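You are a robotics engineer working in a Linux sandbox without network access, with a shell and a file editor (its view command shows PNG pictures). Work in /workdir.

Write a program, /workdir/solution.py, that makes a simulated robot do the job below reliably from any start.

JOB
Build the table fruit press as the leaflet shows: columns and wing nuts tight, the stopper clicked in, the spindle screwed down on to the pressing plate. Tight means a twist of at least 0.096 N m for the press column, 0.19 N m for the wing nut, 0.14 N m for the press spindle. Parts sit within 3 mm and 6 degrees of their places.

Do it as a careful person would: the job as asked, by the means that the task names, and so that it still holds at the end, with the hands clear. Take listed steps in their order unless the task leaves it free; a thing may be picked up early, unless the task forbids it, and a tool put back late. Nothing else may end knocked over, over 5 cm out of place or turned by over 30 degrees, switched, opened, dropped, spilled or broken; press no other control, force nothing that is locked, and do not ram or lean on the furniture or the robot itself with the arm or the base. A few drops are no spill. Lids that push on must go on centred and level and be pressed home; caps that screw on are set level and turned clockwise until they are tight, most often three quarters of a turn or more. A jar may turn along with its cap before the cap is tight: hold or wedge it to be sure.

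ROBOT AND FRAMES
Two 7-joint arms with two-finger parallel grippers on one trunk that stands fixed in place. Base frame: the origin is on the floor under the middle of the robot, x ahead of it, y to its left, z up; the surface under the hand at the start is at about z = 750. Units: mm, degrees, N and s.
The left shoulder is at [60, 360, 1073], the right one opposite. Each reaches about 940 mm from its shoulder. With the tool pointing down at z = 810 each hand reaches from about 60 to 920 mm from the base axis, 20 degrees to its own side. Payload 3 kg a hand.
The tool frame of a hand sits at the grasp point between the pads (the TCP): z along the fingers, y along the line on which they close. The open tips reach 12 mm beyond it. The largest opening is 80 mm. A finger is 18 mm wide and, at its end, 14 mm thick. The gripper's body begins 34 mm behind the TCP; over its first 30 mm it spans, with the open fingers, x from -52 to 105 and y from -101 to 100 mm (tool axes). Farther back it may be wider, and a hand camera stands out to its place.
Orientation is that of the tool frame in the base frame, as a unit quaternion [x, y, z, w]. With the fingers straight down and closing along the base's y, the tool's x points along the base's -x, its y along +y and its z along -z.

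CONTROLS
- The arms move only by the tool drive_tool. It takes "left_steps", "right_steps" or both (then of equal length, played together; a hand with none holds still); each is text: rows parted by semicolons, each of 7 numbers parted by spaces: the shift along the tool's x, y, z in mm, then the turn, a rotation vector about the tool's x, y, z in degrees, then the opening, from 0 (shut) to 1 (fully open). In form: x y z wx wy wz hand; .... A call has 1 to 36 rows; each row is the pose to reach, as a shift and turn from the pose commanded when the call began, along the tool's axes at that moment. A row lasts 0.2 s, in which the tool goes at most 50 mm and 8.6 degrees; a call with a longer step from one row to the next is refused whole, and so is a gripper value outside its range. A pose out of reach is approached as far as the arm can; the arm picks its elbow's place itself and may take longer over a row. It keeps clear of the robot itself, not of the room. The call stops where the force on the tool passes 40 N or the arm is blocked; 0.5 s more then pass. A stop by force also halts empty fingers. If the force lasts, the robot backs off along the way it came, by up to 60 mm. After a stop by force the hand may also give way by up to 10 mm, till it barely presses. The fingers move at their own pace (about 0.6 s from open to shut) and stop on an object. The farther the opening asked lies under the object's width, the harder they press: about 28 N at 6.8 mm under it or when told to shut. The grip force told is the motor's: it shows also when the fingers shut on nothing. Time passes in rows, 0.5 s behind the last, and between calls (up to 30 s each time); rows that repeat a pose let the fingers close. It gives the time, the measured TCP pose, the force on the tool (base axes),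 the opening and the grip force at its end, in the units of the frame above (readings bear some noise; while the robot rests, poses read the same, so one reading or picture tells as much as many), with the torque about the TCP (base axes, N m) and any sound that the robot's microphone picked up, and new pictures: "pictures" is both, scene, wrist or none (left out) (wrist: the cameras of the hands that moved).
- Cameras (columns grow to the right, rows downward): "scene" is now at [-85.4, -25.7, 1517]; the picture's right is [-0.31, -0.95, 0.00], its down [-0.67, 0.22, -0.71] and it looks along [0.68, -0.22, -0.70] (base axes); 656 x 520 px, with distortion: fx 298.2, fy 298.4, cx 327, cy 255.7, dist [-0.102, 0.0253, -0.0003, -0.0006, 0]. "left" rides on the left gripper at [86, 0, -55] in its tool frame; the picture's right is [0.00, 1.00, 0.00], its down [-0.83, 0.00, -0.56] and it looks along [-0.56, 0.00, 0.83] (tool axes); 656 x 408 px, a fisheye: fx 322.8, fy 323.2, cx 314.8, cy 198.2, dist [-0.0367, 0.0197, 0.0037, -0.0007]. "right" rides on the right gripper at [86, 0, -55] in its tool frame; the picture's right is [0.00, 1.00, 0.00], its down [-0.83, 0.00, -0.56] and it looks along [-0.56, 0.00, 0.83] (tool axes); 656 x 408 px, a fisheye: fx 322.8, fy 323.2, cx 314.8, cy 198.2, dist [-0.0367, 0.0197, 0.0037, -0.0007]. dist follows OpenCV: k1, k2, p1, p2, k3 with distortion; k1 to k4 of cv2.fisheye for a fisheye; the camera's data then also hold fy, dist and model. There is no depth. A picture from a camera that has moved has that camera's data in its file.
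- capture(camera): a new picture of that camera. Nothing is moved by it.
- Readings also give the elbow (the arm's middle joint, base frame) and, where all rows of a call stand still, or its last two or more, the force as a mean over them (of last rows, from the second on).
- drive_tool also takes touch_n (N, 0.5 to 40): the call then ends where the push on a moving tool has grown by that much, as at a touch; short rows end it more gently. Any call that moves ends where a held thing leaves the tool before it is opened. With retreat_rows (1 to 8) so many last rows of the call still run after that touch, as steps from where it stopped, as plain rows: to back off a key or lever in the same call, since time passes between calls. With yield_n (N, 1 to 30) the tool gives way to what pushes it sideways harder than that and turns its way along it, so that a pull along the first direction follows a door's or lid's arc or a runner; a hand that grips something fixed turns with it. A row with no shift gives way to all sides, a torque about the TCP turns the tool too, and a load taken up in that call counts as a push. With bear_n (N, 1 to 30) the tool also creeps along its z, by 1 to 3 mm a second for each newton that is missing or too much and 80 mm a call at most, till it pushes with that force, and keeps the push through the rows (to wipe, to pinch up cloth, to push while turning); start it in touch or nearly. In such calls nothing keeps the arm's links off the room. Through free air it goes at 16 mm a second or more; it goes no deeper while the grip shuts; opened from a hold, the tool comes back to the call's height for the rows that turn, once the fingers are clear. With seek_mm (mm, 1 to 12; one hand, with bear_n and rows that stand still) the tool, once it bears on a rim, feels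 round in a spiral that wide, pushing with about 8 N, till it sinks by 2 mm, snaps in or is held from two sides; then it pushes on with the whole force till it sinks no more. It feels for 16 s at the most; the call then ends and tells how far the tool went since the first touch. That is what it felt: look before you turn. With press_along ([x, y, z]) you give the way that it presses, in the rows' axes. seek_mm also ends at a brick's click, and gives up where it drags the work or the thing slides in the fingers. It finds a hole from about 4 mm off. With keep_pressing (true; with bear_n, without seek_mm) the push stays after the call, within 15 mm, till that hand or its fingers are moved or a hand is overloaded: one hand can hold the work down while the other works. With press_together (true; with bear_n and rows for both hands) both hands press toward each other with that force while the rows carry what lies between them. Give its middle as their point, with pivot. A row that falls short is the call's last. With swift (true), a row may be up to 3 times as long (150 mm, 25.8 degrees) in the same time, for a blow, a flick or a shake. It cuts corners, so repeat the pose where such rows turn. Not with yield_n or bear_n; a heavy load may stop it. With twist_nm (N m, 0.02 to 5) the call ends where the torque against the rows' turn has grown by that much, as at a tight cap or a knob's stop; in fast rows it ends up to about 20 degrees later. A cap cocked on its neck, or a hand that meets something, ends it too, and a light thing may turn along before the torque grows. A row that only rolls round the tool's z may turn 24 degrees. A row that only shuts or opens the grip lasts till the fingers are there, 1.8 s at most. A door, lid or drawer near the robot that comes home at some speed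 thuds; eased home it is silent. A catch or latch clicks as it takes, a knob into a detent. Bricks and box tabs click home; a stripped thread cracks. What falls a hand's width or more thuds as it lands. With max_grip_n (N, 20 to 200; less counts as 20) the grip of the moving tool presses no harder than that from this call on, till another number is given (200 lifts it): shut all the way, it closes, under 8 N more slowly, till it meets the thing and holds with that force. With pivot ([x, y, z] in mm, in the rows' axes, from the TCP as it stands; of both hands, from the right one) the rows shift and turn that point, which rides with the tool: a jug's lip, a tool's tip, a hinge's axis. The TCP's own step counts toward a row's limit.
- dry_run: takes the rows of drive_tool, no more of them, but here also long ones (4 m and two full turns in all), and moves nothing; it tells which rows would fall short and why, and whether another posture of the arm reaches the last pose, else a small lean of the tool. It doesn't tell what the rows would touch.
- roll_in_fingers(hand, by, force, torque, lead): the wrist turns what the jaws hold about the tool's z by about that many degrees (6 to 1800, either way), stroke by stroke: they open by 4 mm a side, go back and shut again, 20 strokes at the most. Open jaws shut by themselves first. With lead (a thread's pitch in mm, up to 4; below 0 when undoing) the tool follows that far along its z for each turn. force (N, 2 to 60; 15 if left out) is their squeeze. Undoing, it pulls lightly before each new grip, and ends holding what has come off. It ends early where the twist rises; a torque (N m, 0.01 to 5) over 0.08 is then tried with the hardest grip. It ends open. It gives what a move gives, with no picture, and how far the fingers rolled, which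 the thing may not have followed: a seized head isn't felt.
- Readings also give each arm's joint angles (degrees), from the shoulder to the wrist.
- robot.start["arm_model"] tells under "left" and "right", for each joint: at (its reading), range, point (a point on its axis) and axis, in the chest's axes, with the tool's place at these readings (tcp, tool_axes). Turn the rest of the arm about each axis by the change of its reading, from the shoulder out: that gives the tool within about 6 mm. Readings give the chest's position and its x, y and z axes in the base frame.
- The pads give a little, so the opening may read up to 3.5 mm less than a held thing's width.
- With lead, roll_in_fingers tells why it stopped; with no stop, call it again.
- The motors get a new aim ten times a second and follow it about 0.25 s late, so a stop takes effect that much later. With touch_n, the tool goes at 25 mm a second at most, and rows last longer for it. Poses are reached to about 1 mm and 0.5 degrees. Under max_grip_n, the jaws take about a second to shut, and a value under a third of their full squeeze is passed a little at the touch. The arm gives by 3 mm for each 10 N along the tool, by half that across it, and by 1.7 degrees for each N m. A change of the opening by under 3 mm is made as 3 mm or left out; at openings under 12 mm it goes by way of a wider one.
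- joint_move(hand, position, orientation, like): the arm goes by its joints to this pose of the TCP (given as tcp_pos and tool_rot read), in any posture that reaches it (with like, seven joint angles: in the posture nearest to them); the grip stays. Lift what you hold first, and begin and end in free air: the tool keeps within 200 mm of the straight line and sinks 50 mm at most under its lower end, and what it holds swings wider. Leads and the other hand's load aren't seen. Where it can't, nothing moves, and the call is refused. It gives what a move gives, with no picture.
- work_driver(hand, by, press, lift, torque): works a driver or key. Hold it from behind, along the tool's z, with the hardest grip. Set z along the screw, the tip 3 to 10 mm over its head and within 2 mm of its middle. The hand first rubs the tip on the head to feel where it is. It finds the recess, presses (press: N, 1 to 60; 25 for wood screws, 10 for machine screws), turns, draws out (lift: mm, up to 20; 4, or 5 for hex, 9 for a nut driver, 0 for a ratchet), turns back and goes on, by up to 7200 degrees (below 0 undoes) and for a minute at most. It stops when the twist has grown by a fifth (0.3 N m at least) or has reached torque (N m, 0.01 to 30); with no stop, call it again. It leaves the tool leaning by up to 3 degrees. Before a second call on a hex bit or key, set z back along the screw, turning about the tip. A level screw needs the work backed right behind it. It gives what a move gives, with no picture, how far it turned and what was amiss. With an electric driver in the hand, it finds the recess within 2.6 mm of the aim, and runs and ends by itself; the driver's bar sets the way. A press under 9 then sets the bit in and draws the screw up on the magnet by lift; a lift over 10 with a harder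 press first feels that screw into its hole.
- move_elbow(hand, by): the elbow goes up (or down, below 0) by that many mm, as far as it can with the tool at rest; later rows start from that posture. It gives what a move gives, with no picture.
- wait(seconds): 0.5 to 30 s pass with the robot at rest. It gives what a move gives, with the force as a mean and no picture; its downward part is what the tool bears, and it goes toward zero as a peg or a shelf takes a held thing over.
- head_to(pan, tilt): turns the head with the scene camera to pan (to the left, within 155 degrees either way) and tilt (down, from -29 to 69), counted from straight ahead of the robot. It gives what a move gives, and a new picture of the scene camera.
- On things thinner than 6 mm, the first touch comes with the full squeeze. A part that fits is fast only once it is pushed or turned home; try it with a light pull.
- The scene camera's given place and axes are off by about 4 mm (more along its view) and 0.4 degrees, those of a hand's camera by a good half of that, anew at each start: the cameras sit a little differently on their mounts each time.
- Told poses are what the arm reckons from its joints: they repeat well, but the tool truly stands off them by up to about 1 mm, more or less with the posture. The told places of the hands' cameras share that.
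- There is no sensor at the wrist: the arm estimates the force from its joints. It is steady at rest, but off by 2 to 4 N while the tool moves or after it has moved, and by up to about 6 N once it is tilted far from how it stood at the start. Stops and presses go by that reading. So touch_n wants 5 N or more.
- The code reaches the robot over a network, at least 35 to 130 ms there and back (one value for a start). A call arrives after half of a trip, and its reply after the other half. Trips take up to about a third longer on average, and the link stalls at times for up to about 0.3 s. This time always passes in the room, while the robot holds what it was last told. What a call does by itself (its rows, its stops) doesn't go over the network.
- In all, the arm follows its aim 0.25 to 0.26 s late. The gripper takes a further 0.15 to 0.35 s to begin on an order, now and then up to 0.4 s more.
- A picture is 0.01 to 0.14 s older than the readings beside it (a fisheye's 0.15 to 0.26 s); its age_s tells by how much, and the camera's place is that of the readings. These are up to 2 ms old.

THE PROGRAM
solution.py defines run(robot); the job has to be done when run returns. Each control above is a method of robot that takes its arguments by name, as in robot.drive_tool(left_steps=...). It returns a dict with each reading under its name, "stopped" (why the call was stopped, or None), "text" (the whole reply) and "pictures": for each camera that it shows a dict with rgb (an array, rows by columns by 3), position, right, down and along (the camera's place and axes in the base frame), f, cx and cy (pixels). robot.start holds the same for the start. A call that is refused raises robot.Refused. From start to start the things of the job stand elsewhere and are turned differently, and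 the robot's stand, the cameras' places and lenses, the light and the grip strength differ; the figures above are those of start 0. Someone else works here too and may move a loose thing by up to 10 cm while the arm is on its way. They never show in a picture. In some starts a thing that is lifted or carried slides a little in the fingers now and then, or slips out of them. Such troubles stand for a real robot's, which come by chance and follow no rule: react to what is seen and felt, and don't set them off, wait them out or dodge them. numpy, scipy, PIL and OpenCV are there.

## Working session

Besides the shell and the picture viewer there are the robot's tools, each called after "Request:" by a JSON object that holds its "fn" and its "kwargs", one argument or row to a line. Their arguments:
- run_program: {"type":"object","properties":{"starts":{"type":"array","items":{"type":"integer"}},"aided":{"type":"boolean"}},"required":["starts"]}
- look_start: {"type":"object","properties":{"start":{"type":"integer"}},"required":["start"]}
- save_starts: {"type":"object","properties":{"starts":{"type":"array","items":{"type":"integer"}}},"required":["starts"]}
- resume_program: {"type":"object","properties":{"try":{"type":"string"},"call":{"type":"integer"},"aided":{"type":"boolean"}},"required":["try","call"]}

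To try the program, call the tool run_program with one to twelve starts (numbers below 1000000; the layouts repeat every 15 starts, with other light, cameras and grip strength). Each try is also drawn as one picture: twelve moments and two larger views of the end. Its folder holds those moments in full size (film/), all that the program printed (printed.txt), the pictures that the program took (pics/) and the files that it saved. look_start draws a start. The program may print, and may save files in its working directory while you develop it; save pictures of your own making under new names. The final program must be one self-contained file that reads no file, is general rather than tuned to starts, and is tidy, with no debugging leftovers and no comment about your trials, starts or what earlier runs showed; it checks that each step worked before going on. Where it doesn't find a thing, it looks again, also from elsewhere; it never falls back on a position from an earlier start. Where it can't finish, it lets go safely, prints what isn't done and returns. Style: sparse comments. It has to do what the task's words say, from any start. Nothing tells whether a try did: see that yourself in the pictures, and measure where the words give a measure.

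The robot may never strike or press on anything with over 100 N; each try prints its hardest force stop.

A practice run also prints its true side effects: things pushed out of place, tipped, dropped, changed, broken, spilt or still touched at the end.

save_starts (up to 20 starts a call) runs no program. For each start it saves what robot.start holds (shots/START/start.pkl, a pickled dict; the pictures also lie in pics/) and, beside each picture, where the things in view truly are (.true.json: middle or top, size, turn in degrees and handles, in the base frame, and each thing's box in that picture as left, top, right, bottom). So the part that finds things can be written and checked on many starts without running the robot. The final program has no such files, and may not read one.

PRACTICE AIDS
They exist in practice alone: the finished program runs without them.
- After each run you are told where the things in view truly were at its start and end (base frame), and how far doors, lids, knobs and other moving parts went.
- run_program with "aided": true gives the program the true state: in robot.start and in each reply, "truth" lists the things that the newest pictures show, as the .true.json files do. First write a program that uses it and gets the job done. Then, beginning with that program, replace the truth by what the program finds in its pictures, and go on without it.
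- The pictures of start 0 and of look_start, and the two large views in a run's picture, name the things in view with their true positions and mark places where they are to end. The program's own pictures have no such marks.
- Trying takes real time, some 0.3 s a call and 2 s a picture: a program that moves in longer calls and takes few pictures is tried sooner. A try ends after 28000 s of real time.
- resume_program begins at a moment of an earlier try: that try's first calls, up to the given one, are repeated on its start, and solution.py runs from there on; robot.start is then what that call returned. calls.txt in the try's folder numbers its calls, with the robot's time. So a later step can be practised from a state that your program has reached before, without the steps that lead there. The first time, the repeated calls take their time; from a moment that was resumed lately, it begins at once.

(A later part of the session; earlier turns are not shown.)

```bash
cd /workdir; cat src/35_world.py
```

```text
# ---------------------------------------------------------------- the kit

class Grip:
    """Where the middle of the pads meets a part. With no `axis` they may close from any side of it.

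    A `rough` grip serves only to lay the part down elsewhere; a `level` one closes level however the part is rolled.
    """

    def __init__(self, point, axis, width, cost=0.0, rough=False, level=False):
        self.point, self.axis, self.width = np.array(point, float), axis, width
        self.cost, self.rough, self.level = cost, rough, level


class Thread:
    """How far a part sinks and turns till it is tight, and the way of the fingers between strokes.

    `loose` is the twist that the wrist may read while the part runs freely; a stroke stops at `limit`.
    """

    def __init__(self, travel, degrees, loose, limit, stroke, opening, lift=0):
        self.travel, self.degrees, self.loose, self.limit = travel, degrees, loose, limit
        self.stroke, self.opening, self.lift = stroke, opening, lift

    def sunk(self, turned):
        return self.travel * min(1, turned / self.degrees)


class Kind:
    """A kind of part.

    `rests` are the ways in which it can lie, each with the turn after which it looks the same. `seats` are its
    places on the base and `stands` those on the board, each with the depth by which it enters them.
    """

    def __init__(self, name, shape, rests, grips, seats, stands=(), rounded=False, thread=None, least=0.24):
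        self.name, self.shape, self.rests, self.grips = name, shape, rests, grips
        self.seats, self.stands, self.rounded, self.thread, self.least = seats, stands, rounded, thread, least
        self.travel = thread.travel if thread else 0


class Part(Thing):
    """A part; its pose is None while it is held or lost. `hints` are poses in which it may have been left."""

    def __init__(self, kind, pose=None):
        super().__init__(kind.shape, pose)
        self.kind, self.in_stand = kind, pose is not None
        self.seat, self.proof, self.fast, self.done, self.tries = None, 0, False, False, 0
        self.last_seen, self.doubted, self.hints, self.views = None, np.zeros(3), [], []


LEVEL = np.eye(3)
PINS = [frame((x, y, 0)) for x, y in ((-15, -190), (50, -190), (-90, -270), (-90, -340))]
RISERS = frame((150, 0, 10))
KINDS = {kind.name: kind for kind in (
    Kind('stopper', STOPPER, [(turn(X, 86), 360), (turn(X, 180), 0)],
         [Grip((0, 0, 31.5), None, 17.5), Grip((0, 0, 34), None, 17.5, 0.4), Grip((0, 0, 36), None, 17.5, 1.2),
          Grip((0, 0, 24), None, 17, 1, rough=True), Grip((0, 0, 13), None, 15.4, 1, rough=True),
          Grip((0, 0, 19.2), Z, 38.4, 2, rough=True)],
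         seats=[(frame((-71, 0, 18.5)), 5.8)], stands=[(frame((-90, -190, 5.3)), 7)], rounded=True),
    Kind('column', COLUMN, [(LEVEL, 0), (SIDEWAYS, 360)],
         [Grip((0, 0, 94), None, 15.7), Grip((0, 0, 75), None, 15.7, rough=True)],
         seats=[(frame((0, y, 40)), 9.5) for y in (-105, 105)], stands=[(pin, 8) for pin in PINS],
         rounded=True, thread=Thread(4, 1050, 0.06, 0.25, 270, 25), least=0.18),
    Kind('slat', SLAT, [(turn(Y, 90), 180), (SIDEWAYS, 180), (LEVEL, 180)],
         [Grip((0, 0, 78), X, 8.4)] + [Grip((0, 0, z), axis, width, (92 - z) / 20, rough=True)
                                       for z in (76, 66, 44) for axis, width in ((X, 8.4), (Y, 22.6))],
         seats=[(moved(pocket, 24 * Z), 16) for pocket in POCKETS], stands=[(slot, 13.5) for slot in SLOTS], least=0.34),
    Kind('hoop', HOOP, [(LEVEL, 180)],
         [Grip((x, 0, 13), Y, 13.6) for x in (-70, 70)]
         + [Grip(53 * heading(a) + 13 * Z, heading(a), 15.5, 2, rough=True) for a in (45, 90, 135, 225, 270, 315)],
         seats=[(frame((0, 0, 93)), 16)], least=0.3),
    Kind('plate', PLATE, [(LEVEL, 0), (turn(X, 107), 360)],
         [Grip((0, 0, 84), None, 27.8), Grip((0, 0, 90), None, 27.8, 0.5), Grip((0, 0, 55), None, 27.8, 1, rough=True)],
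         seats=[(frame((0, 0, 24)), 16)], rounded=True, least=0.3),
    Kind('bar', BAR, [(LEVEL, 180), (turn(Y, 90), 360)],
         [Grip((0, 0, 13), X, 30), Grip((0, 25, 9), Z, 18, 2, rough=True)]
         + [Grip((0, y, 13), X, 30, abs(y) / 30, rough=abs(y) > 80) for y in (-100, -72, 72, 100)],
         seats=[(frame((0, 0, 133)), 30)], least=0.4),
    Kind('nut', NUT, [(LEVEL, 180), (turn(X, 124), 360), (SIDEWAYS, 360)],
         [Grip((0, 0, 10.7), Y, 16.1), Grip((0, 0, 14.5), X, 38.4, 1, rough=True, level=True)]
         + [Grip((x, 0, 17), Y, 3.5, 3, rough=True) for x in (-18.5, 18.5)],
         seats=[(frame((0, y, 157.7)), 5.3) for y in (-105, 105)], thread=Thread(6.7, 2190, 0.22, 0.45, 180, 45)),
    Kind('spindle', SPINDLE, [(turn(X, 86), 360), (turn(X, 180), 180)],
         [Grip((0, 0, 72), Y, 19.5)] + [Grip((0, 0, z), None, 11.5, (44 - z) / 9, rough=True) for z in (44, 38, 28, 18)]
         + [Grip((x, 0, 71.7), axis, 9.6, 3, rough=True) for x in (-28, 28) for axis in (Y, Z)],
         seats=[(frame((0, 0, 136)), 19)], stands=[(frame((-15, -305, 2)), 24)],
         thread=Thread(13, 1400, 0.18, 0.45, 180, 32, 22), least=0.28))}


# ---------------------------------------------------------------- the table top

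@functools.lru_cache(48)
def footprint(shape, pose_bytes):
    """The top of a shape, in tenths of a millimetre, as pieces of a height map."""
    pose, patches = np.frombuffer(pose_bytes).reshape(4, 4), []
    for points, planes in zip(shape.pieces, shape.planes @ inverse(pose)):
        cells = carry(pose, points)[:, :2] - Relief.CORNER
        low = np.clip(cells.min(0) - 5, 0, Relief.SIZE).astype(int)
        high = np.clip(cells.max(0) + 6, 0, Relief.SIZE).astype(int)
        x, y = (np.arange(low[k], high[k], dtype=np.float32) + Relief.CORNER[k] for k in (0, 1))
        top, bottom = np.inf, -np.inf
        for a, b, c, d in np.unique(planes, axis=0).tolist():
            level = -(a * x[:, None] + b * y + d) / (c if abs(c) > 1e-4 else 1e-4)
            top, bottom = (np.minimum(top, level), bottom) if c > -1e-4 else (top, np.maximum(bottom, level))
        patches.append((np.s_[low[0]:high[0], low[1]:high[1]], np.where(top >= bottom, 10 * top + 0.5, 0).astype(np.int16)))
    return patches


class Relief:
    """A height map of things, which can be read with the things widened or narrowed."""
    CORNER, SIZE = (370, -920), (830, 1640)

    def __init__(self, things):
        self.maps = {0: np.zeros(self.SIZE, np.int16)}
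        for thing in things:
            for cells, top in footprint(thing.shape, thing.pose.tobytes()):
                np.maximum(self.maps[0][cells], top, out=self.maps[0][cells])

    def height(self, points, widen=0):
        if widen not in self.maps:
            form = cv2.MORPH_ELLIPSE if abs(widen) < 10 else cv2.MORPH_RECT
            kernel = cv2.getStructuringElement(form, (2 * abs(widen) + 1,) * 2)
            self.maps[widen] = (cv2.dilate if widen > 0 else cv2.erode)(self.maps[0], kernel)
        x, y = (np.clip(points[..., k] - (self.CORNER[k] - 0.5), 0, self.SIZE[k] - 1).astype(np.int32) for k in (0, 1))
        return self.maps[widen].take(x * self.SIZE[1] + y) * np.float32(0.1)

    def rise(self, points, widen=0):
        """How far the points have to rise to be clear."""
        return (self.height(points, widen) - points[..., 2]).max(-1)


def oddness(views, table, skipped, points):
    """How thickly unexplained edges lie about each point, in the views that show it against the table."""
    levels = [np.full(len(points), np.nan)]
    for view in views:
        uv, distance = view.project(points), norm(points - view.eye, axis=1)
        bare = view.cover(table, 0) & ~view.hidden & ~view.cover(skipped, 2)
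        shown = view.inside(uv, 12) & bare[view.cell(uv)] & (distance < 480)
        dense = cv2.GaussianBlur((view.strange & bare).astype(np.float32), (0, 0), 9)
        levels.append(np.where(shown, np.minimum(dense[view.cell(uv)], 0.1), np.nan))
    count = np.isfinite(levels).sum(0)
    return (np.nansum(np.sqrt(levels), 0) / (count + 0.5)) ** 2


def attitudes(kind, at, ground, odd):
    """How a part may be turned that rests near a point; if `odd`, when it leans on something."""
    if odd:
        return [turn(Z, yaw) @ turn(X, lean) @ turn(Z, roll) for yaw in range(0, 360, 15) for lean in range(18, 163, 18)
                for roll in range(0, 1 if kind.rounded else 180, 45)]
    radius, leans = kind.shape.radius, [LEVEL]
    around = np.array([heading(a) for a in range(0, 360, 30)])
    slope = np.clip(ground.height(at + 0.8 * radius * around), at[2] - 14, at[2] + 14) @ around
    if norm(slope) > 8:
        leans += [turn(unit(np.cross(slope, Z)), share * np.degrees(12 / radius)) for share in (0.4, 0.8, 1.2)]
    return [lean @ turn(Z, yaw) @ rest for rest, period in kind.rests for lean in leans for yaw in range(0, max(period, 1), 12)]


def guesses(shape, at, rots, views, ground):
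    """For each attitude, the likeliest pose near a point with the shape on the ground; the best first."""
    step = 1.2 + shape.radius / 17
    shifts, found = grid(*[step * np.arange(-7, 8)] * 2), []
    for rot in rots:
        pose = frame(at - rot @ shape.middle, rot)
        points = carry(pose, shape.points[::len(shape.points) // 80 + 1])
        rise = ground.rise(points + shifts[:, None], -3)
        scores = sweep(shape, moved(pose, np.median(rise) * Z), shifts + np.outer(rise - np.median(rise), Z), views, 0.7 * step)
        best = scores.argmax()
        found.append((scores[best], moved(pose, shifts[best] + rise[best] * Z)))
    return sorted(found, key=lambda guess: -guess[0])


def anneal(shape, pose, views, ground):
    """The likeliest pose near this one with the shape on the ground, leaning or not, by a shrinking cloud of tries."""
    chance, scatter = np.random.default_rng(0), np.diag([4.0, 4, 1, 11, 11, 8]) ** 2
    for blur in np.geomspace(2 + shape.radius / 30, 0.5, 16):
        changes, middle = chance.multivariate_normal(np.zeros(6), scatter, 400), carry(pose, shape.middle)
        rise = ground.rise(displaced(carry(pose, shape.points[::len(shape.points) // 250 + 1]), changes, middle), -1)
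        changes[:, 2] += rise - np.clip(rise, -2, 1.5)
        best = changes[np.argsort(-sweep(shape, pose, changes, views, blur, 200))[:40]]
        scatter = (scatter + best.T @ best / len(best)) / 2
        pose = frame(middle) @ nudge(best.mean(0)) @ frame(-middle) @ pose
    return pose


def nearest_rest(kind, rest, down):
    """A way to rest, spun about the part's axis to come nearest to how it rests now."""
    return max((rest @ turn(Z, a) for a in range(0, 360, 3 if kind.rounded else 180)), key=lambda rot: -rot[2] @ down)


def rested(kind, pose, ground):
    """The nearest pose in which a part lies on level ground."""
    down = downward(pose)
    rest = max((nearest_rest(kind, rest, down) for rest, _ in kind.rests), key=lambda rot: -rot[2] @ down)
    pose = spun(pose, between(-rest[2], down), 1, kind.shape.middle)
    return moved(pose, ground.rise(carry(pose, kind.shape.points), -2) * Z)


def settle(kind, pose, views, things, spread, rough=True):
    """Fits a part. Gives the agreement and the pose."""
    shape = kind.shape
    pivot = frame(carry(pose, shape.middle), turn(Z, bearing(pose[:3, 2])))
    if rough:
        pose = fit(shape, pose, views, things, spread, pivot, (7, 5, 4, 3))
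        if not kind.rounded and tilt(pose) < 30:
            pose = slide(shape, [spun(pose, Z, a) for a in range(0, 180, 5)], np.zeros((1, 3)), views, 1.2)
    pose = fit(shape, pose, views, things, spread, pivot, (4, 3, 2, 2) if rough else (2, 2))
    taken = any(norm(carry(pose, shape.middle) - thing.middle) < 9 for thing in things if thing.shape is shape)
    return 0 if taken else agreement(shape, pose, views, things), pose


def polish(kind, pose, views, things, ground):
    """Fits a part as lying level and, in doubt, as leaning."""
    shape = kind.shape
    best = settle(kind, rested(kind, pose, ground), views, things, (4, 4, 0.01, 4 if shape is SPINDLE else 0.01, 0.01, 10))
    if best[0] < kind.least + 0.05 or shape is SPINDLE or np.ptp(ground.height(carry(best[1], shape.points))) > 1:
        for start in (pose, best[1]):
            score, found = settle(kind, anneal(shape, start, views, ground), views, things, (2, 2, 2, 3, 3, 3), False)
            best = best_of([best, (score - (0.01 if shape is SPINDLE else 0.04), found)])
    rise = ground.rise(carry(best[1], shape.points), -2)
    return best[0], moved(best[1], rise * Z) if abs(rise) < 2.5 else best[1]


def oddities(views, things, ground, shape, near):
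    """The places where unexplained edges lie thickest, on all the table or near a point."""
    points = grid(np.arange(380, 1150, 5), np.arange(-890, 690, 5))
    points[:, 2] = ground.height(points, 6)
    points = points[(points[:, 2] > 0) & (Relief([t for t in things if t.shape is LEAFLET]).height(points, 12) == 0)]
    if near is not None:
        points = points[norm((points - near)[:, :2], axis=1) < 160]
    skipped = [thing for thing in things if isinstance(thing, Part) and (near is None or not thing.done)]
    heat, found = oddness(views, [thing for thing in things if thing.shape is TABLE], skipped, points + 8 * Z), []
    while len(found) < 14 and heat.max(initial=0) > 0.004:
        at = points[heat.argmax()]
        for _ in range(3):
            close = norm((points - at)[:, :2], axis=1) < 1.2 * shape.radius
            at = heat[close] ** 2 @ points[close] / (heat[close] ** 2).sum()
        heat[heat.argmax()] = 0
        heat[norm((points - at)[:, :2], axis=1) < 8 + 0.6 * shape.radius] = 0
        found.append(np.r_[at[:2], ground.height(at)])
    return found


def locate(kind, views, things, near=None, hints=()):
    """How well the views show a part that is not among the things, and in which pose."""
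    for view in views:
        view.explain(things)
    shape, best = kind.shape, (0, None)
    ground = Relief([thing for thing in things if not isinstance(thing, Part) or thing.done])
    for hint in hints:
        sunk = ground.rise(carry(hint, shape.points), -2)
        if abs(sunk) > 3:
            best = best_of([best, settle(kind, hint, views, things, (1.5, 1.5, 1, 2, 2, 4))])
        if sunk <= 3:
            best = best_of([best, polish(kind, hint, views, things, ground)])
    peaks = oddities(views, things, ground, shape, near)
    likeliest = [] if near is None else peaks[:2] + sorted(peaks[2:], key=lambda at: norm(at - near))[:1]
    for at, propped in [(at, False) for at in peaks] + [(at, True) for at in likeliest]:
        if best[0] > kind.least + 0.09:
            break
        sharp = sorted((view for view in views if view.shows(at + 8 * Z)), key=lambda view: norm(view.eye - at))[:4]
        for score, pose in guesses(shape, at, attitudes(kind, at, ground, propped), sharp, ground)[:3]:
            if score > 0.5 * kind.least and best[0] < kind.least + 0.15:
                best = best_of([best, polish(kind, pose, sharp, things, ground)])
    return best
```

```bash
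cd /workdir; cat src/40_plan.py
```

```text
# ---------------------------------------------------------------- planning

Grasp = collections.namedtuple('Grasp', 'pose opening width short cost rough')
Goal = collections.namedtuple('Goal', 'host local depth cost')
Leg = collections.namedtuple('Leg', 'cost arm grasp source goal')
BACK = frame(-35 * Z)
MOST_LEAN = 63


def skin(low, high, step):
    """Points on the faces of a box."""
    lines = [np.linspace(a, b, int(np.ceil((b - a) / step)) + 1) for a, b in zip(low, high)]
    points = np.stack(np.meshgrid(*lines), -1).reshape(-1, 3)
    return points[(np.isclose(points, low) | np.isclose(points, high)).any(1)]


BODY = np.concatenate([skin(piece.min(0), piece.max(0), 17) for piece in PALM.pieces + CAMERA.pieces])
TIP = np.concatenate([skin((-9, 0, -7), (9, 14, 12), 6.4)] + [
    skin((-10, inner, z), (10, outer, z), 10) for z, inner, outer in ((-13, 2, 18), (-19, 4, 22), (-25, 5, 26), (-32, 8, 26))])
FACE = skin((-7, 0, -4.5), (7, 0, 10.5), 1.3)
BOWL = np.array([turn(Z, a) @ turn(Y, lean) @ -Z for lean, step in ((0, 360), (30, 60), (58, 36), (85, 30))
                 for a in range(0, 360, step)])


def tips(gap):
    return carry(np.array(fingers(gap)), TIP).reshape(-1, 3)


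def meets(shape, points, margin=0):
    points = points[((points > shape.points.min(0) - 2) & (points < shape.points.max(0) + 2)).all(1)]
    return ((shape.planes[..., :3] @ points.T + shape.planes[..., 3:]).max(1) < margin).any()


def holds(shape, grasp):
    """Whether both pads meet the part, and nothing else of the hand does."""
    coming = np.concatenate([np.r_[tips(grasp.opening), BODY] - back * Z for back in (0, 12, 24)])
    pads = [carry(grasp.pose @ finger, FACE) for finger in fingers(grasp.width - 4)]
    return (all(meets(shape, pad) for pad in pads) and not meets(shape, carry(grasp.pose, coming), 1.5)
            and not meets(shape, carry(grasp.pose, tips(grasp.width + 1.5))))


def grasps(kind, down):
    """The ways to take a part that rests with this direction of it downward, as tool poses in its frame."""
    found, lying = [], abs(down[2]) < 0.9
    for grip, sign, skew in itertools.product(kind.grips, (1, -1), (0, -8, 8, -16, 16)):
        y = sign * (grip.axis if grip.axis is not None else unit(np.cross(Z, down)) if lying else Y)
        if grip.level and abs(dot(y, down)) < 0.5:
            y = turn(down, skew) @ unit(y - dot(y, down) * down)
        elif skew:
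            continue
        below = unit(down - dot(down, y) * y)
        low = (kind.shape.points @ down).max() - grip.point @ down < 35
        for pitch in np.arange(-180, 180, 7.5):
            z = turn(y, pitch) @ (unit(y[2] * y - Z) if abs(y[2]) < 0.5 else below)
            if dot(z, down) < np.cos(np.radians(MOST_LEAN)) or abs(dot(y, down)) > 0.65:
                continue
            for short, spare in itertools.product((0, 2, 4, 6, 7.5, 9) if low or lying else (0, 3), (12, 7)):
                pose = frame(grip.point - short * below - 3 * z, np.array([np.cross(y, z), y, z]).T)
                cost = grip.cost + 0.1 * short + (short / 7) ** 4 + 0.8 * (spare < 12) + abs(skew) / 6
                rough = grip.rough or bool(kind.thread and (pitch or short))
                found.append(Grasp(pose, grip.width + spare, grip.width, short, cost, rough))
    return found


def crowding(balls, relief, widen):
    """How far an arm's links have to rise to be clear."""
    return relief.rise(balls[..., None, :] + GIRTH[:, None, None] * BOWL, widen).max(-1)


def strain(arm, tools, relief, lift=0):
    """What tool poses cost the arm: infinite where it can't take them, also when lifted or drawn back."""
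    far, bend, roll, balls = arm.posture(tools)
    raised = tools.copy()
    raised[:, 2, 3] += lift
    far = np.maximum(far, arm.posture(raised)[0])
    cost = (np.degrees(np.arccos(np.clip(-tools[:, 2, 2], -1, 1))) / 35) ** 2 + abs(roll) / 900
    for value, easy, scale, most in ((far, 690, 22, 716), (bend, 5, 18, 34), (abs(roll), 135, 16, 158)):
        cost += np.where(value < most, (np.maximum(value - easy, 0) / scale) ** 2, np.inf)
    for pose in arm.shunned:
        cost += 4 * (norm(tools[:, :3, 3] - pose[:3, 3], axis=1) < 45) * ((tools[:, :3, :3] * pose[:3, :3]).sum((1, 2)) > 2.9)
    for back, widen, margin, price in ((0, 12, 10, np.inf), (35, 12, 10, np.inf), (10, 35, 25, 1.5)):
        live = np.flatnonzero(np.isfinite(cost))
        drawn = balls[live] - back * tools[live, None, :3, 2]
        near = relief.rise(drawn, 92) > -82
        cost[live[near]] += np.where(crowding(drawn[near], relief, widen) > -margin, price, 0)
    return cost


def passes(arm, joints, goals, relief):
    """How many of the goals an arm gets to from these joint angles, within their ranges and clear of things."""
    start, (low, high) = arm.chain(joints)[0], arm.model['range'].T
    for count, goal in enumerate(goals):
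        for joints, balls in arm.follow(joints, arm.steps(start, [goal], 25, 6) + [goal]):
            if min(*joints - low, *high - joints) < 1 or crowding(balls, relief, 12) > -5:
                return count
        start = goal
    return len(goals)


def charge(cost, tools, relief, checks):
    """Adds to the cost of each pose at which points of the hand come too near to things."""
    for points, widen, margin, price in checks:
        live = np.flatnonzero(np.isfinite(cost))
        for some in np.array_split(live, len(live) * len(points) // 100000 + 1):
            cost[some] += np.where(relief.rise(carry(tools[some], points), widen) > -margin, price, 0)
    return cost


def sight(relief, targets, tools):
    """Whether the way from each target to the hand's camera is free."""
    way = carry(tools, LENS[None, :3, 3]) - targets[:, None]
    return relief.rise(targets[:, None] + way * np.linspace(0.08, 0.8, 19)[:, None]) < 0


def prices(arm, options, poses, wanted, relief, lift):
    """The cost of holding a part with each grasp at each pose, for the wanted pairs."""
    table = np.full((len(options), len(poses)), np.inf)
    hands, lift = np.array([option.pose for option in options]), np.broadcast_to(lift, len(poses))
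    wanted = wanted & (hands[:, :3, 2] @ -poses[:, 2, :3].T > np.cos(np.radians(MOST_LEAN)))
    sizes = np.array([(option.opening, option.width) for option in options])
    for opening, width in np.unique(sizes, axis=0):
        rows, columns = np.nonzero(wanted & (sizes == (opening, width)).all(1)[:, None])
        near = np.r_[tips(opening), tips(width)[::3]]
        checks = ((BODY[::11], 9, 5, np.inf), (near[::9], 2, 1, np.inf), (near, 2, 1, np.inf), (BODY, 9, 5, np.inf),
                  (carry(BACK, near[::3]), 5, 1, np.inf), (carry(BACK, BODY), 9, 5, np.inf),
                  (near[::2], 5, 1, 0.6), (BODY[::3], 18, 12, 0.6))
        for first in range(0, len(rows), 5000):
            row, column = rows[first:first + 5000], columns[first:first + 5000]
            tools = poses[column] @ hands[row]
            cost = charge(strain(arm, tools, relief, lift[column]), tools, relief, checks)
            table[row, column] = cost + 0.4 * ~sight(relief, poses[column, :3, 3] + 25 * Z, moved_up(tools, 25))
    return table


def moved_up(poses, by):
    return frame(by * Z) @ poses


def legs(arms, kind, sources, goals, here, there):
    """For each of the poses in which a part may rest, the cheapest way to one of the goals, or None."""
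    every, best = grasps(kind, downward(sources[0])) if goals else [], [None] * len(sources)
    sources, targets = np.array(sources), np.array([goal.host.pose @ goal.local for goal in goals])
    final = np.array([goal.host.shape is BASE for goal in goals])
    for arm, first in itertools.product(arms, range(0, len(every), 300)):
        options = every[first:first + 300]
        allowed = ~np.outer([option.rough for option in options], final)
        probe = prices(arm, options, sources, allowed.any(1)[:, None], here, 30) if len(sources) < 50 else None
        leave = prices(arm, options, targets, allowed if probe is None else allowed & np.isfinite(probe).any(1)[:, None],
                       there, np.where(final, 90, 30)) + [goal.cost for goal in goals]
        live = [np.isfinite(row).any() and holds(kind.shape, option) for option, row in zip(options, leave)]
        take = prices(arm, options, sources, np.array(live)[:, None], here, 30) if probe is None else probe
        total = take + np.where(live, leave.min(1) + [option.cost for option in options], np.inf)[:, None]
        total += norm(sources[:, :3, 3] - arm.pose[:3, 3], axis=1) / 1200
        for source, option in enumerate(total.argmin(0)):
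            if total[option, source] < (best[source].cost if best[source] else np.inf):
                best[source] = Leg(total[option, source], arm, options[option], sources[source],
                                   goals[leave[option].argmin()])
    return best


def takings(part):
    """The poses in which a part may be gripped as if it stood so, each with a cost."""
    if part.kind.rounded:
        return [(spun(part.pose, Z, a), 0) for a in range(0, 360, 15)]
    if part.shape is SLAT:
        flipped = spun(part.pose, X if abs(part.pose[2, 0]) > 0.7 else Y, 180, SLAT.middle)
        return [(pose, 0) for pose in (part.pose, flipped) if pose[2, 2] > -0.25]
    skews = (0, -4, 4, -8, 8, -11, 11, -14, 14) if part.shape is BAR else (0,)
    return [(spun(part.pose, Y, a, (0, 0, 13)), abs(a) / 4) for a in skews]


def places(kind, host, holes, others):
    """Goals at those of the seats or stands that are empty."""
    step = 15 if kind.rounded or kind.thread else 180
    return [Goal(host, spun(local, Z, a), depth, 0) for local, depth in holes for a in range(0, 360, step)
            if all(norm((host.pose @ local - thing.pose)[:3, 3]) > 15 for thing in others if thing.shape is kind.shape)]


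def stands(kind, board, things, avoid=()):
    """Goals at those stands that no part is in the way of."""
    loose = Relief([thing for thing in things if isinstance(thing, Part)])
    return [goal for goal in places(kind, board, kind.stands, things)
            if not loose.height(carry(board.pose @ goal.local, kind.shape.points[::7]), 5).any()
            and all(norm(((board.pose @ goal.local)[:3, 3] - point)[:2]) > reach for point, reach in avoid)]


def spots(kind, rest, board, relief, near, avoid=()):
    """Goals on bare, flat ground."""
    shape, found = kind.shape, []
    cloud = np.concatenate([scale * (shape.points[::len(shape.points) // 70 + 1] - shape.middle) for scale in (1, 0.6, 0.2)])
    centres = grid(np.arange(-122, 160, 35), np.arange(-490, 491, 35))
    for yaw in range(0, 360, 30):
        rot = turn(Z, yaw) @ rest
        points = carry(board.pose, centres[:, None] + cloud @ rot.T)
        top = relief.height(points, 12).max(1)
        flat = (top - relief.height(points, -6).min(1) < 0.7) & (abs(top - board.pose[2, 3] + 6) < 7)
        for point, reach in avoid:
            flat &= norm((points - point)[..., :2], axis=2).min(1) > reach
        costs = norm((points.mean(1) - near)[:, :2], axis=1) / 400
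        costs += sum(0.5 * (relief.height(points, widen).max(1) > top + 13) for widen in (22, 40))
        for centre, level, cost in zip(centres[flat], top[flat] - board.pose[2, 3], costs[flat]):
            pose = at_height(frame(centre - rot @ shape.middle, rot), level - (shape.points @ rot[2]).min())
            found.append(Goal(board, pose, 0, cost))
    return found


def leaning(kind, goals, down):
    """The goals, and the same with the part let go while it still leans towards how it rested before."""
    found = list(goals)
    if goals and not goals[0].depth:
        first = goals[0].local
        way, points = between(downward(first), down), kind.shape.points
        for angle in {min(most, norm(way)) for most in (12, 24, 34)}:
            if angle > 1:
                lean = spun(np.eye(4), unit(way), -angle, kind.shape.middle)
                rise = frame((carry(first, points)[:, 2].min() - carry(first @ lean, points)[:, 2].min()) * Z)
                found += [goal._replace(local=rise @ goal.local @ lean, cost=goal.cost + (angle / 19) ** 2) for goal in goals]
    return found


def route(arms, part, base, board, now, later, direct=True, avoid=()):
    """The first leg of the cheapest way to a seat, by way of stands or bare ground if need be.

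    The things stand as in `now` for that leg and as in `later` for those after it. `avoid` holds points,
    each with the distance that the part is to keep from it.
    """
    sources, extras = zip(*takings(part))
    kind, down = part.kind, downward(sources[0])
    here, there, both = Relief(now), Relief(later), Relief(now + later)
    rests = [LEVEL] if kind.shape in (HOOP, PLATE, BAR, NUT) else []
    lying = [nearest_rest(kind, rest, down) for rest, _ in kind.rests if abs(rest[2, 2]) < 0.9 and (not rests or down[2] > -0.7)]
    rests += sorted(lying, key=lambda rot: rot[2] @ down)[:1]
    stations = [functools.partial(stands, kind, board, now + later, [*avoid, (part.middle, 8)])] * bool(kind.stands) + [
        functools.partial(spots, kind, nearest_rest(kind, rest, down), board, both, part.middle, avoid) for rest in rests]
    onward = places(kind, base, kind.seats, later)
    goals, best = onward if direct else [], None
    for station in [list] + stations:
        stops = station()
        if stops:
            ways = legs(arms, kind, [board.pose @ stop.local for stop in stops], onward, there, there)
            stops = [stop._replace(cost=stop.cost + way.cost + 3) for stop, way in zip(stops, ways) if way]
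            goals = leaning(kind, sorted(stops, key=lambda stop: stop.cost)[:700], down)
            onward = onward + goals
        for leg, extra in zip(legs(arms, kind, sources, goals, here, here), extras):
            too_loose = leg and leg.goal.host is base and extra > 1
            if leg and not too_loose and (not best or leg.cost + extra < best.cost):
                best = leg._replace(cost=leg.cost + extra)
        if best and best.cost < 10:
            break
        goals = []
    return best


def viewpoint(arm, target, distance, relief, earlier):
    """The best pose, and its cost, from which the hand's camera sees a point other than as in the earlier views."""
    tools, costs = [], []
    for yaw, lean, farther in itertools.product(range(0, 360, 15), (0, 17, 34), (1, 1.2, 1.5)):
        rot = turn(Z, yaw) @ turn(Y, lean) @ DOWN
        along = rot @ LENS[:3, 2]
        tools.append(frame(target - farther * distance * along - rot @ LENS[:3, 3], rot))
        angles = [norm(between(unit(target - view.eye), along)) for view in earlier]
        costs.append(4 * (farther - 1) + 4 * sum(max(0, 1 - angle / 50) + (angle < 8) for angle in angles))
    tools = np.array(tools)
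    costs += strain(arm, tools, relief) + abs(arm.posture(tools)[2] - arm.posture(arm.aim)[2]) / 250
    costs += 3 * ~sight(relief, np.tile(target + 4 * Z, (len(tools), 1)), tools)
    costs = charge(costs, tools, relief, [(np.r_[tips(80), BODY][::2], 22, 18, np.inf)])
    return costs.min(), tools[costs.argmin()]


def overpass(arm, start, goal, relief, points):
    """The two corners of a way up, across and down that keeps the points clear of things."""
    level = max(start[2, 3], goal[2, 3])
    poses = np.array([at_height(start, level)] + arm.steps(at_height(start, level), [at_height(goal, level)], 20, 8))
    cloud = carry(poses, points)
    rise = max(0, relief.rise(cloud, 22).max() + 18, crowding(arm.posture(poses)[3], relief, 35).max() + 25)
    if norm((goal - start)[:2, 3]) > 60:
        rise = max(rise, 880 - cloud[..., 2].min())
    return [arm.in_reach(at_height(pose, level + rise)) for pose in (start, goal)]
```

```bash
cd /workdir; sed -n 1,330p src/50_job.py
```

```text
# ---------------------------------------------------------------- the job

SURVEY = {'right': [(170, -20), (130, -190), (130, -360), (20, -470), (-90, -350), (-90, -190), (-130, -20)],
          'left': [(-50, 280), (-100, 150), (130, 130), (130, 330), (-50, 300)]}
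PECKS = [(0, 0), (0, 1.3), (0, -1.3), (1.2, 0), (-1.2, 0), (1.2, 1.5), (-1.2, 1.5), (-1.2, -1.5), (1.2, -1.5),
         (0, 2.8), (0, -2.8)]
SPIRAL = [0.56 * np.sqrt(k) * heading(137.5 * k)[:2] for k in range(20)]
DROOP = 0.15  # How far a load may sag, for each millimetre that it reaches beyond the fingers.
PATIENCE = 2400  # Seconds after which no new try is begun.


class Job:
    def __init__(self, robot):
        self.robot = robot
        self.right, self.left = self.arms = Arm(robot, 'right'), Arm(robot, 'left')
        self.base, self.board, self.leaflet = None, None, Thing(LEAFLET, None)
        self.fixed, self.parts = [], []

    def things(self, *but):
        return [thing for thing in self.fixed + self.parts if thing.pose is not None and thing not in but]

    # Moving and looking

    def park(self, arm):
        if norm((arm.pose - arm.home)[:3, 3]) > 30:
            self.go(arm, arm.home, arm.opening)

    def go(self, arm, goal, opening, then=()):
        """Goes up, across and down, as high as the things on the way ask for, in a posture that also suits what follows."""
        points = np.r_[tips(max(opening, arm.opening, arm.gap)), BODY][::2]
        if arm.load:
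            held = carry(arm.hold, arm.load.shape.points[::3])
            points = np.r_[points, held + DROOP * np.outer(norm(held[:, :2], axis=1), Z)]
        pace, relief = (45, 15) if arm.load else (70, 19), Relief(self.things())
        for unwound in (False, True):
            if unwound or not arm.load and not arm.elbow_is_up():
                arm.unwind()
            up, over = overpass(arm, arm.aim, goal, relief, points)
            way = [up, over, goal, *then]
            if passes(arm, arm.joints, way, relief) < len(way) or not arm.can_pass(way):
                continue
            rising = arm.steps(arm.aim, [up, up], *pace) if up[2, 3] > arm.aim[2, 3] + 2 else []
            poses = arm.steps(up, [over, over, goal] if over[2, 3] > goal[2, 3] + 2 else [goal], *pace) + [goal] * 2
            if arm.drive(rising + poses, [arm.opening] * len(rising) + [opening] * len(poses), 8, swift=True):
                miss = inverse(arm.aim) @ arm.pose
                arm.aim = arm.aim @ nudge(0.5 * np.r_[miss[:3, 3], rotvec(miss[:3, :3])])
                return
            if arm.stopped:
                arm.shift(25 * Z)
                break
        arm.shunned.append(goal)
        raise Trouble('the %s arm did not get there' % arm.side)

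    def travel(self, arm, goal, opening, then=()):
        self.park(self.left if arm is self.right else self.right)
        self.go(arm, goal, opening, then)

    def look(self, target, count=1, distance=200, arms=None, earlier=()):
        """Views of a point from several sides."""
        views, relief = [], Relief(self.things())
        for _ in range(count):
            choices = [(*viewpoint(arm, target, distance, relief, [*earlier, *views]), arm) for arm in arms or self.arms]
            cost, pose, arm = min(choices, key=lambda one: one[0] + norm((one[1] - one[2].pose)[:3, 3]) / 300)
            if np.isfinite(cost):
                self.travel(arm, pose, 80)
                views.append(arm.view())
        return views

    def survey(self, arm, earlier=()):
        views = []
        for x, y in SURVEY[arm.side]:
            target = carry(self.board.pose, (x, y, 8))
            near = [view for view in [*earlier, *views] if norm(view.project(target) - view.centre) < 60]
            views += self.look(target, 1, 250, [arm], near)
        return views

    # Finding things

    def lay_out(self, board):
        """Puts down what the kit has at set places on its board."""
        self.board = Thing(BOARD, board)
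        self.fixed = [self.base, self.board, self.leaflet, Thing(LABEL, board), Thing(TABLE, board @ frame((-174, 0, -12)))]
        homes = {'column': PINS[:2], 'slat': SLOTS[::-1], 'bar': [RISERS], 'nut': [None] * 2}
        self.parts = [Part(kind, None if home is None else board @ home)
                      for kind in KINDS.values() for home in homes.get(kind.name, [None])]

    def find_bench(self):
        picture = self.robot.start['pictures']['scene']
        for pan in (-10, -35, 15, None):
            scene = View(picture)
            at, score = red_disc(scene, 795)
            if score > 0.5:
                break
            if pan is None:
                raise Trouble('the base of the press is not in sight')
            for arm in self.arms:
                self.park(arm)
            picture = self.robot.head_to(pan=pan, tilt=45)['pictures']['scene']
        self.base = Thing(BASE, frame((*at[:2], 762)))
        self.lay_out(self.base.pose)
        self.measure_leaflet(self.base.pose @ frame((265, 0, -12)), [scene], 24,
                             grid(np.arange(-70, 71, 10), np.arange(-400, 401, 10)), 8)

    def measure_leaflet(self, pose, views, degrees, shifts, blur):
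        others = self.things(self.leaflet)
        for view in views:
            view.explain(others)
        pose = slide(LEAFLET, [spun(pose, Z, a) for a in range(-degrees, degrees + 1, 3)], shifts, views, blur)
        self.leaflet.pose = fit(LEAFLET, pose, views, others, (15, 15, 0.1, 0.1, 0.1, 4), pose, (10, 8, 6, 4, 3))

    def measure_base(self):
        """Finds the base and the mounting error of the right hand's camera together."""
        views = []
        for _ in range(3):
            views += self.look(carry(self.base.pose, 30 * Z), 4, 235, [self.right], views)
            find_fingers(views)
            for view in views:
                view.explain([])
            turns = [spun(self.base.pose, Z, a) for a in range(-8, 9, 4)]
            pose = slide(BASE, turns, grid(*[np.arange(-40, 41, 4)] * 2), views, 4)
            spread = (10, 10, 8, 0.01, 0.01, 5)
            pose = fit(BASE, pose, views, [], spread, pose, (8, 6, 4), None, 500)
            pose = fit(BASE, pose, views, [], spread, pose, (4, 3, 3, 2, 2), LENS_SPREAD, 500)
            if agreement(BASE, pose, views, []) > 0.2:
                self.base, self.right.lens = Thing(BASE, pose), inverse(views[0].told) @ views[0].pose
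                self.lay_out(pose)
                return views
        raise Trouble('the base of the press is not clear to see')

    def take_stock(self):
        self.find_bench()
        views = self.measure_base() + self.survey(self.right)
        board = self.board.pose
        self.lay_out(fit(BOARD, board, views, self.things(self.board), (1.5, 1.5, 0.01, 0.01, 0.01, 1), board, most=800))
        lefts = self.survey(self.left)
        find_fingers(lefts)
        board = self.board.pose
        self.lay_out(fit(BOARD, board, lefts, self.things(self.board), (0.5, 0.5, 0.3, 0.01, 0.01, 0.1), board,
                         (6, 4, 3, 2, 2), LENS_SPREAD, 800))
        self.left.lens = inverse(lefts[0].told) @ lefts[0].pose
        views += lefts
        self.measure_leaflet(self.leaflet.pose, views, 6, grid(np.arange(-70, 71, 5), np.arange(-30, 31, 5)), 5)
        for name in ('hoop', 'plate', 'spindle', 'nut', 'stopper'):
            for part in self.of_kind(name):
                score, pose = locate(part.kind, views, self.things())
                part.pose = pose if score > 0.6 * part.kind.least else None
                if score < part.kind.least + 0.03:
                    self.attempt(self.find, part)

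    def of_kind(self, name):
        return [part for part in self.parts if part.kind.name == name]

    def find(self, part):
        """Looks closely at a part where it was last, and else searches the table for it."""
        kind, surveys, found = part.kind, [], [(0, None, [])]
        if part.pose is not None:
            part.last_seen, part.hints = part.middle, [*part.hints, part.pose]
        part.in_stand, last = False, part.last_seen
        for search in range(4):
            near = last
            if search % 2 or last is None:
                surveys += self.survey(self.right, surveys) + self.survey(self.left, surveys)
                pose = locate(kind, surveys[-12:], self.things(part))[1]
                near = None if pose is None else carry(pose, kind.shape.middle)
            if near is not None:
                found.append(self.close_in(part, near))
            score, pose, views = best_of(found)
            if score > kind.least * (1 - 0.13 * search):
                part.pose, part.views, part.hints = pose, views, []
                part.seat = self.seat_under(part)
                return
        part.pose = None
        raise Trouble('it is not to be found')

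    def close_in(self, part, near):
        """How well close views show a part near a point, less a little for the way that it has come; its pose; the views."""
        kind, views, hints = part.kind, [], part.hints
        for _ in range(3):
            views = views[-2:] + self.look(near, 2, earlier=views)
            score, pose = locate(kind, views, self.things(part), near, hints)
            middle = near if pose is None else carry(pose, kind.shape.middle)
            score -= 0 if part.last_seen is None else min(norm(middle - part.last_seen) / 3000, 0.04)
            elsewhere = score > 0.7 * kind.least and norm(middle - near) > 30
            if not elsewhere and (score > kind.least + 0.05 or len(views) > 2):
                break
            if score > 0.7 * kind.least:
                near, hints = middle, [*part.hints, pose]
        return score, pose, views

    def seat_under(self, part):
        """The free seat in which a part stands, if any."""
        goals = places(part.kind, self.base, part.kind.seats, self.things(part))
        return next((goal for goal in goals if norm((self.base.pose @ goal.local - part.pose)[:2, 3]) < 3
                     and abs(rotvec((inverse(self.base.pose @ goal.local) @ part.pose)[:3, :3])[2]) < 9
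                     and self.sits(part, goal, False)), None)

    def sits(self, part, goal, home):
        """Whether a part's pose is that of its seat: right home, or else on the way there."""
        seat, kind = self.base.pose @ goal.local, part.kind
        height, lean = (part.pose - seat)[2, 3] + kind.travel, norm(between(part.pose[:3, 2], seat[:3, 2]))
        turned = 0 if kind.rounded or kind.thread else wrap(bearing(part.pose[:3, 0]) - bearing(seat[:3, 0]), 180)
        slack = 0 if home else kind.travel + 1 + 3 * (kind.shape is STOPPER)
        return (-3.5 < height < 2.2 + slack and lean < (4.5 if home or not slack > 1 else 12) and abs(turned) < 5
                and norm((part.pose - seat)[:2, 3]) < (2.5 if home else 4))

    def inspect(self, part, views):
        """Sets the pose of a part that was put in its seat to what the views show; tells whether they show it."""
        seat, kind = self.base.pose @ part.seat.local, part.kind
        pose = frame((*seat[:2, 3], part.pose[2, 3]), turn(Z, bearing(part.pose[:3, 0])))
        rivals = [pose] + [spun(pose, heading(a), lean) for lean in (5, 10, 18) for a in range(0, 360, 45)]
        if not kind.rounded:
            rivals += [spun(pose, Z, a) for a in (range(-90, 90, 5) if kind.thread else range(-20, 21, 4))]
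        if part.shape is BAR:
            rivals += [spun(pose, Z, a, (0, y, 0)) for a in range(-24, 25) for y in (-105, 105)]
        rises, others = np.outer(np.arange(-6, part.seat.depth + 8, 1.5), Z), self.things(part)
        for view in views:
            view.explain(others)
        fits = [fit(part.shape, start, views, others, (0.5, 0.5, 2, 1.5, 1.5, 3), frame(pose[:3, 3]), (5, 3, 2, 2))
                for start in (pose, slide(part.shape, rivals, rises, views, 0.8))]
        score, found = best_of((agreement(part.shape, one, views, others) - price, one) for one, price in zip(fits, (0, 0.06)))
        seen = score > min(0.5 * kind.least, 0.12) and (found - seat)[2, 3] > -3 - kind.travel
        part.pose = found if seen else pose
        return seen

    # Carrying parts

    def plan(self, part, later=None, **options):
        """The next leg for a part, one that the arm is known to get through."""
        for _ in range(8):
            now = self.things(part)
            leg = route(self.arms, part, self.base, self.board, now, later or now, **options)
            if not leg:
                return None
            arm, relief = leg.arm, Relief(now)
            self.park(self.left if arm is self.right else self.right)
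            take, leave = leg.source @ leg.grasp.pose, leg.goal.host.pose @ leg.goal.local @ leg.grasp.pose
            way = [*overpass(arm, arm.aim, take @ BACK, relief, BODY[::4]), take @ BACK, take,
                   *overpass(arm, take, leave, relief, BODY[::4]), leave, arm.in_reach(leave @ BACK)]
            count = 1 + passes(arm, READY, way[1:], relief)
            if not arm.elbow_is_up() or passes(arm, arm.joints, way, relief) < len(way):
                if count < len(way):
                    arm.shunned.append(leave if count > 4 else take)
                    continue
                arm.unwind()
            if arm.can_pass(way[1:]):
                return leg
            arm.shunned.append(leave if arm.can_pass(way[1:5]) else take)
        return None

    def pick(self, part, leg):
        arm, grasp = leg.arm, leg.grasp
        taking = inverse(part.pose) @ leg.source @ grasp.pose
        self.travel(arm, part.pose @ taking @ BACK, grasp.opening, [part.pose @ taking])
        view, others = arm.view(), self.things(part)
        spread = (1.5, 1.5, 0.01, 1.5, 1.5, 2) if part.in_stand else (2, 2, 0.01, 0.01, 0.01, 4)
        pose = fit(part.shape, part.pose, [view] + part.views, others, spread, frame(part.pose[:3, 3]), (6, 4, 3, 2))
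        if not view.still_shows(Thing(part.shape, pose), others) and norm(part.middle - part.doubted) > 4:
            part.doubted = part.middle
            raise Trouble('it is no longer where it was')
        part.pose, tool = pose, pose @ taking
        self.lower_round(arm, tool, grasp)
        arm.fingers(0)
        if not -4 < arm.gap - grasp.width < 2.5:
            arm.shunned.append(tool)
            arm.fingers(grasp.opening)
            raise Trouble('the fingers did not shut on it')
        slip = inverse(arm.pose) @ tool
        arm.hold = nudge(np.r_[slip[:3, 3] * [1, 0, 1], rotvec(slip[:3, :3]) * Y]) @ inverse(grasp.pose)
        arm.load, arm.grasp, arm.first_hold = part, grasp, arm.hold
        part.pose, part.hints, part.views = None, [pose], []
        part.in_stand, part.fast, part.proof = False, False, 0
        arm.shift(24 * Z, step=12)

    def lower_round(self, arm, tool, grasp):
        """Brings the open fingers to a pose; for a low grip, down to just over the ground."""
        arm.move(tool @ frame(-24 * Z))
        if arm.feel((tool - arm.pose)[:3, 3], 7):
            if norm((tool - arm.pose)[:3, 3]) > 2.5:
                arm.shunned.append(tool)
                raise Trouble('the fingers met something')
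            arm.shift(0.7 * Z)
        elif grasp.short and Relief(self.fixed).rise(carry(tool, tips(grasp.opening))) > -3.5:
            arm.shift((0.7 if arm.feel(-7 * Z, step=2.5) else 7) * Z)

    def see_load(self, arm, goal, price):
        """Looks whether the part has slid in the fingers, and where its goal is; tells how much that changed."""
        view, host, shape = arm.view(), goal.host, arm.load.shape
        before = (host.pose @ goal.local - arm.pose @ arm.hold)[:3, 3]
        pose = slid(shape, arm.pose @ arm.first_hold, arm.pose @ frame(3 * Z), view, price)
        arm.hold = inverse(arm.pose) @ pose
        if goal.depth:
            host.pose = fit(host.shape, host.first_pose, [view], self.things(host) + [Thing(shape, pose)],
                            (1.5, 1.5, 0.01, 0.01, 0.01, 0.7), host.pose, (6, 4, 3, 2), most=600)
        return norm((host.pose @ goal.local - pose)[:3, 3] - before)

    @staticmethod
    def above(arm, goal, height, aside=(0, 0)):
        """The tool pose that holds the part this high over its goal."""
        return moved(goal.host.pose @ goal.local @ frame((*aside, 0)), height * Z) @ inverse(arm.hold)

    @staticmethod
    def left_to_go(arm, goal):
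        return (arm.pose @ arm.hold - goal.host.pose @ goal.local)[2, 3]

    def enter(self, arm, goal):
        """Lowers the part into its goal, feeling for the way in; tells whether it went in."""
        kind = arm.load.kind
        if not goal.depth:
            arm.move(self.above(arm, goal, 6))
            return arm.feel(-22 * Z)
        pecks = {STOPPER: SPIRAL, SLAT: PECKS}.get(kind.shape)
        height, sill, rim = goal.depth + 3, min(0.6 * goal.depth, goal.depth - 3.5), 0
        for aside in pecks or PECKS[:1] * 2:
            arm.align(self.above(arm, goal, height, aside), arm.hold[:3, 3])
            touched = arm.feel(-(height + 6) * Z, step=3 if kind.shape is STOPPER else 4.5)
            if touched and not pecks and sill < self.left_to_go(arm, goal) < goal.depth + 6:
                rim = self.left_to_go(arm, goal)
                arm.bear(8, seek_mm=3)
            left = self.left_to_go(arm, goal)
            if left < -3 or left > goal.depth + 10:
                break
            if touched and left < sill + 2 * (left < rim - 3):
                if kind.shape is STOPPER and goal.host is self.base:
                    arm.feel(-8 * Z, 20, 3)
                elif left > 1.5:
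                    arm.feel(-(left + 4) * Z, 10)
                return True
            rim = max(rim, left)
```

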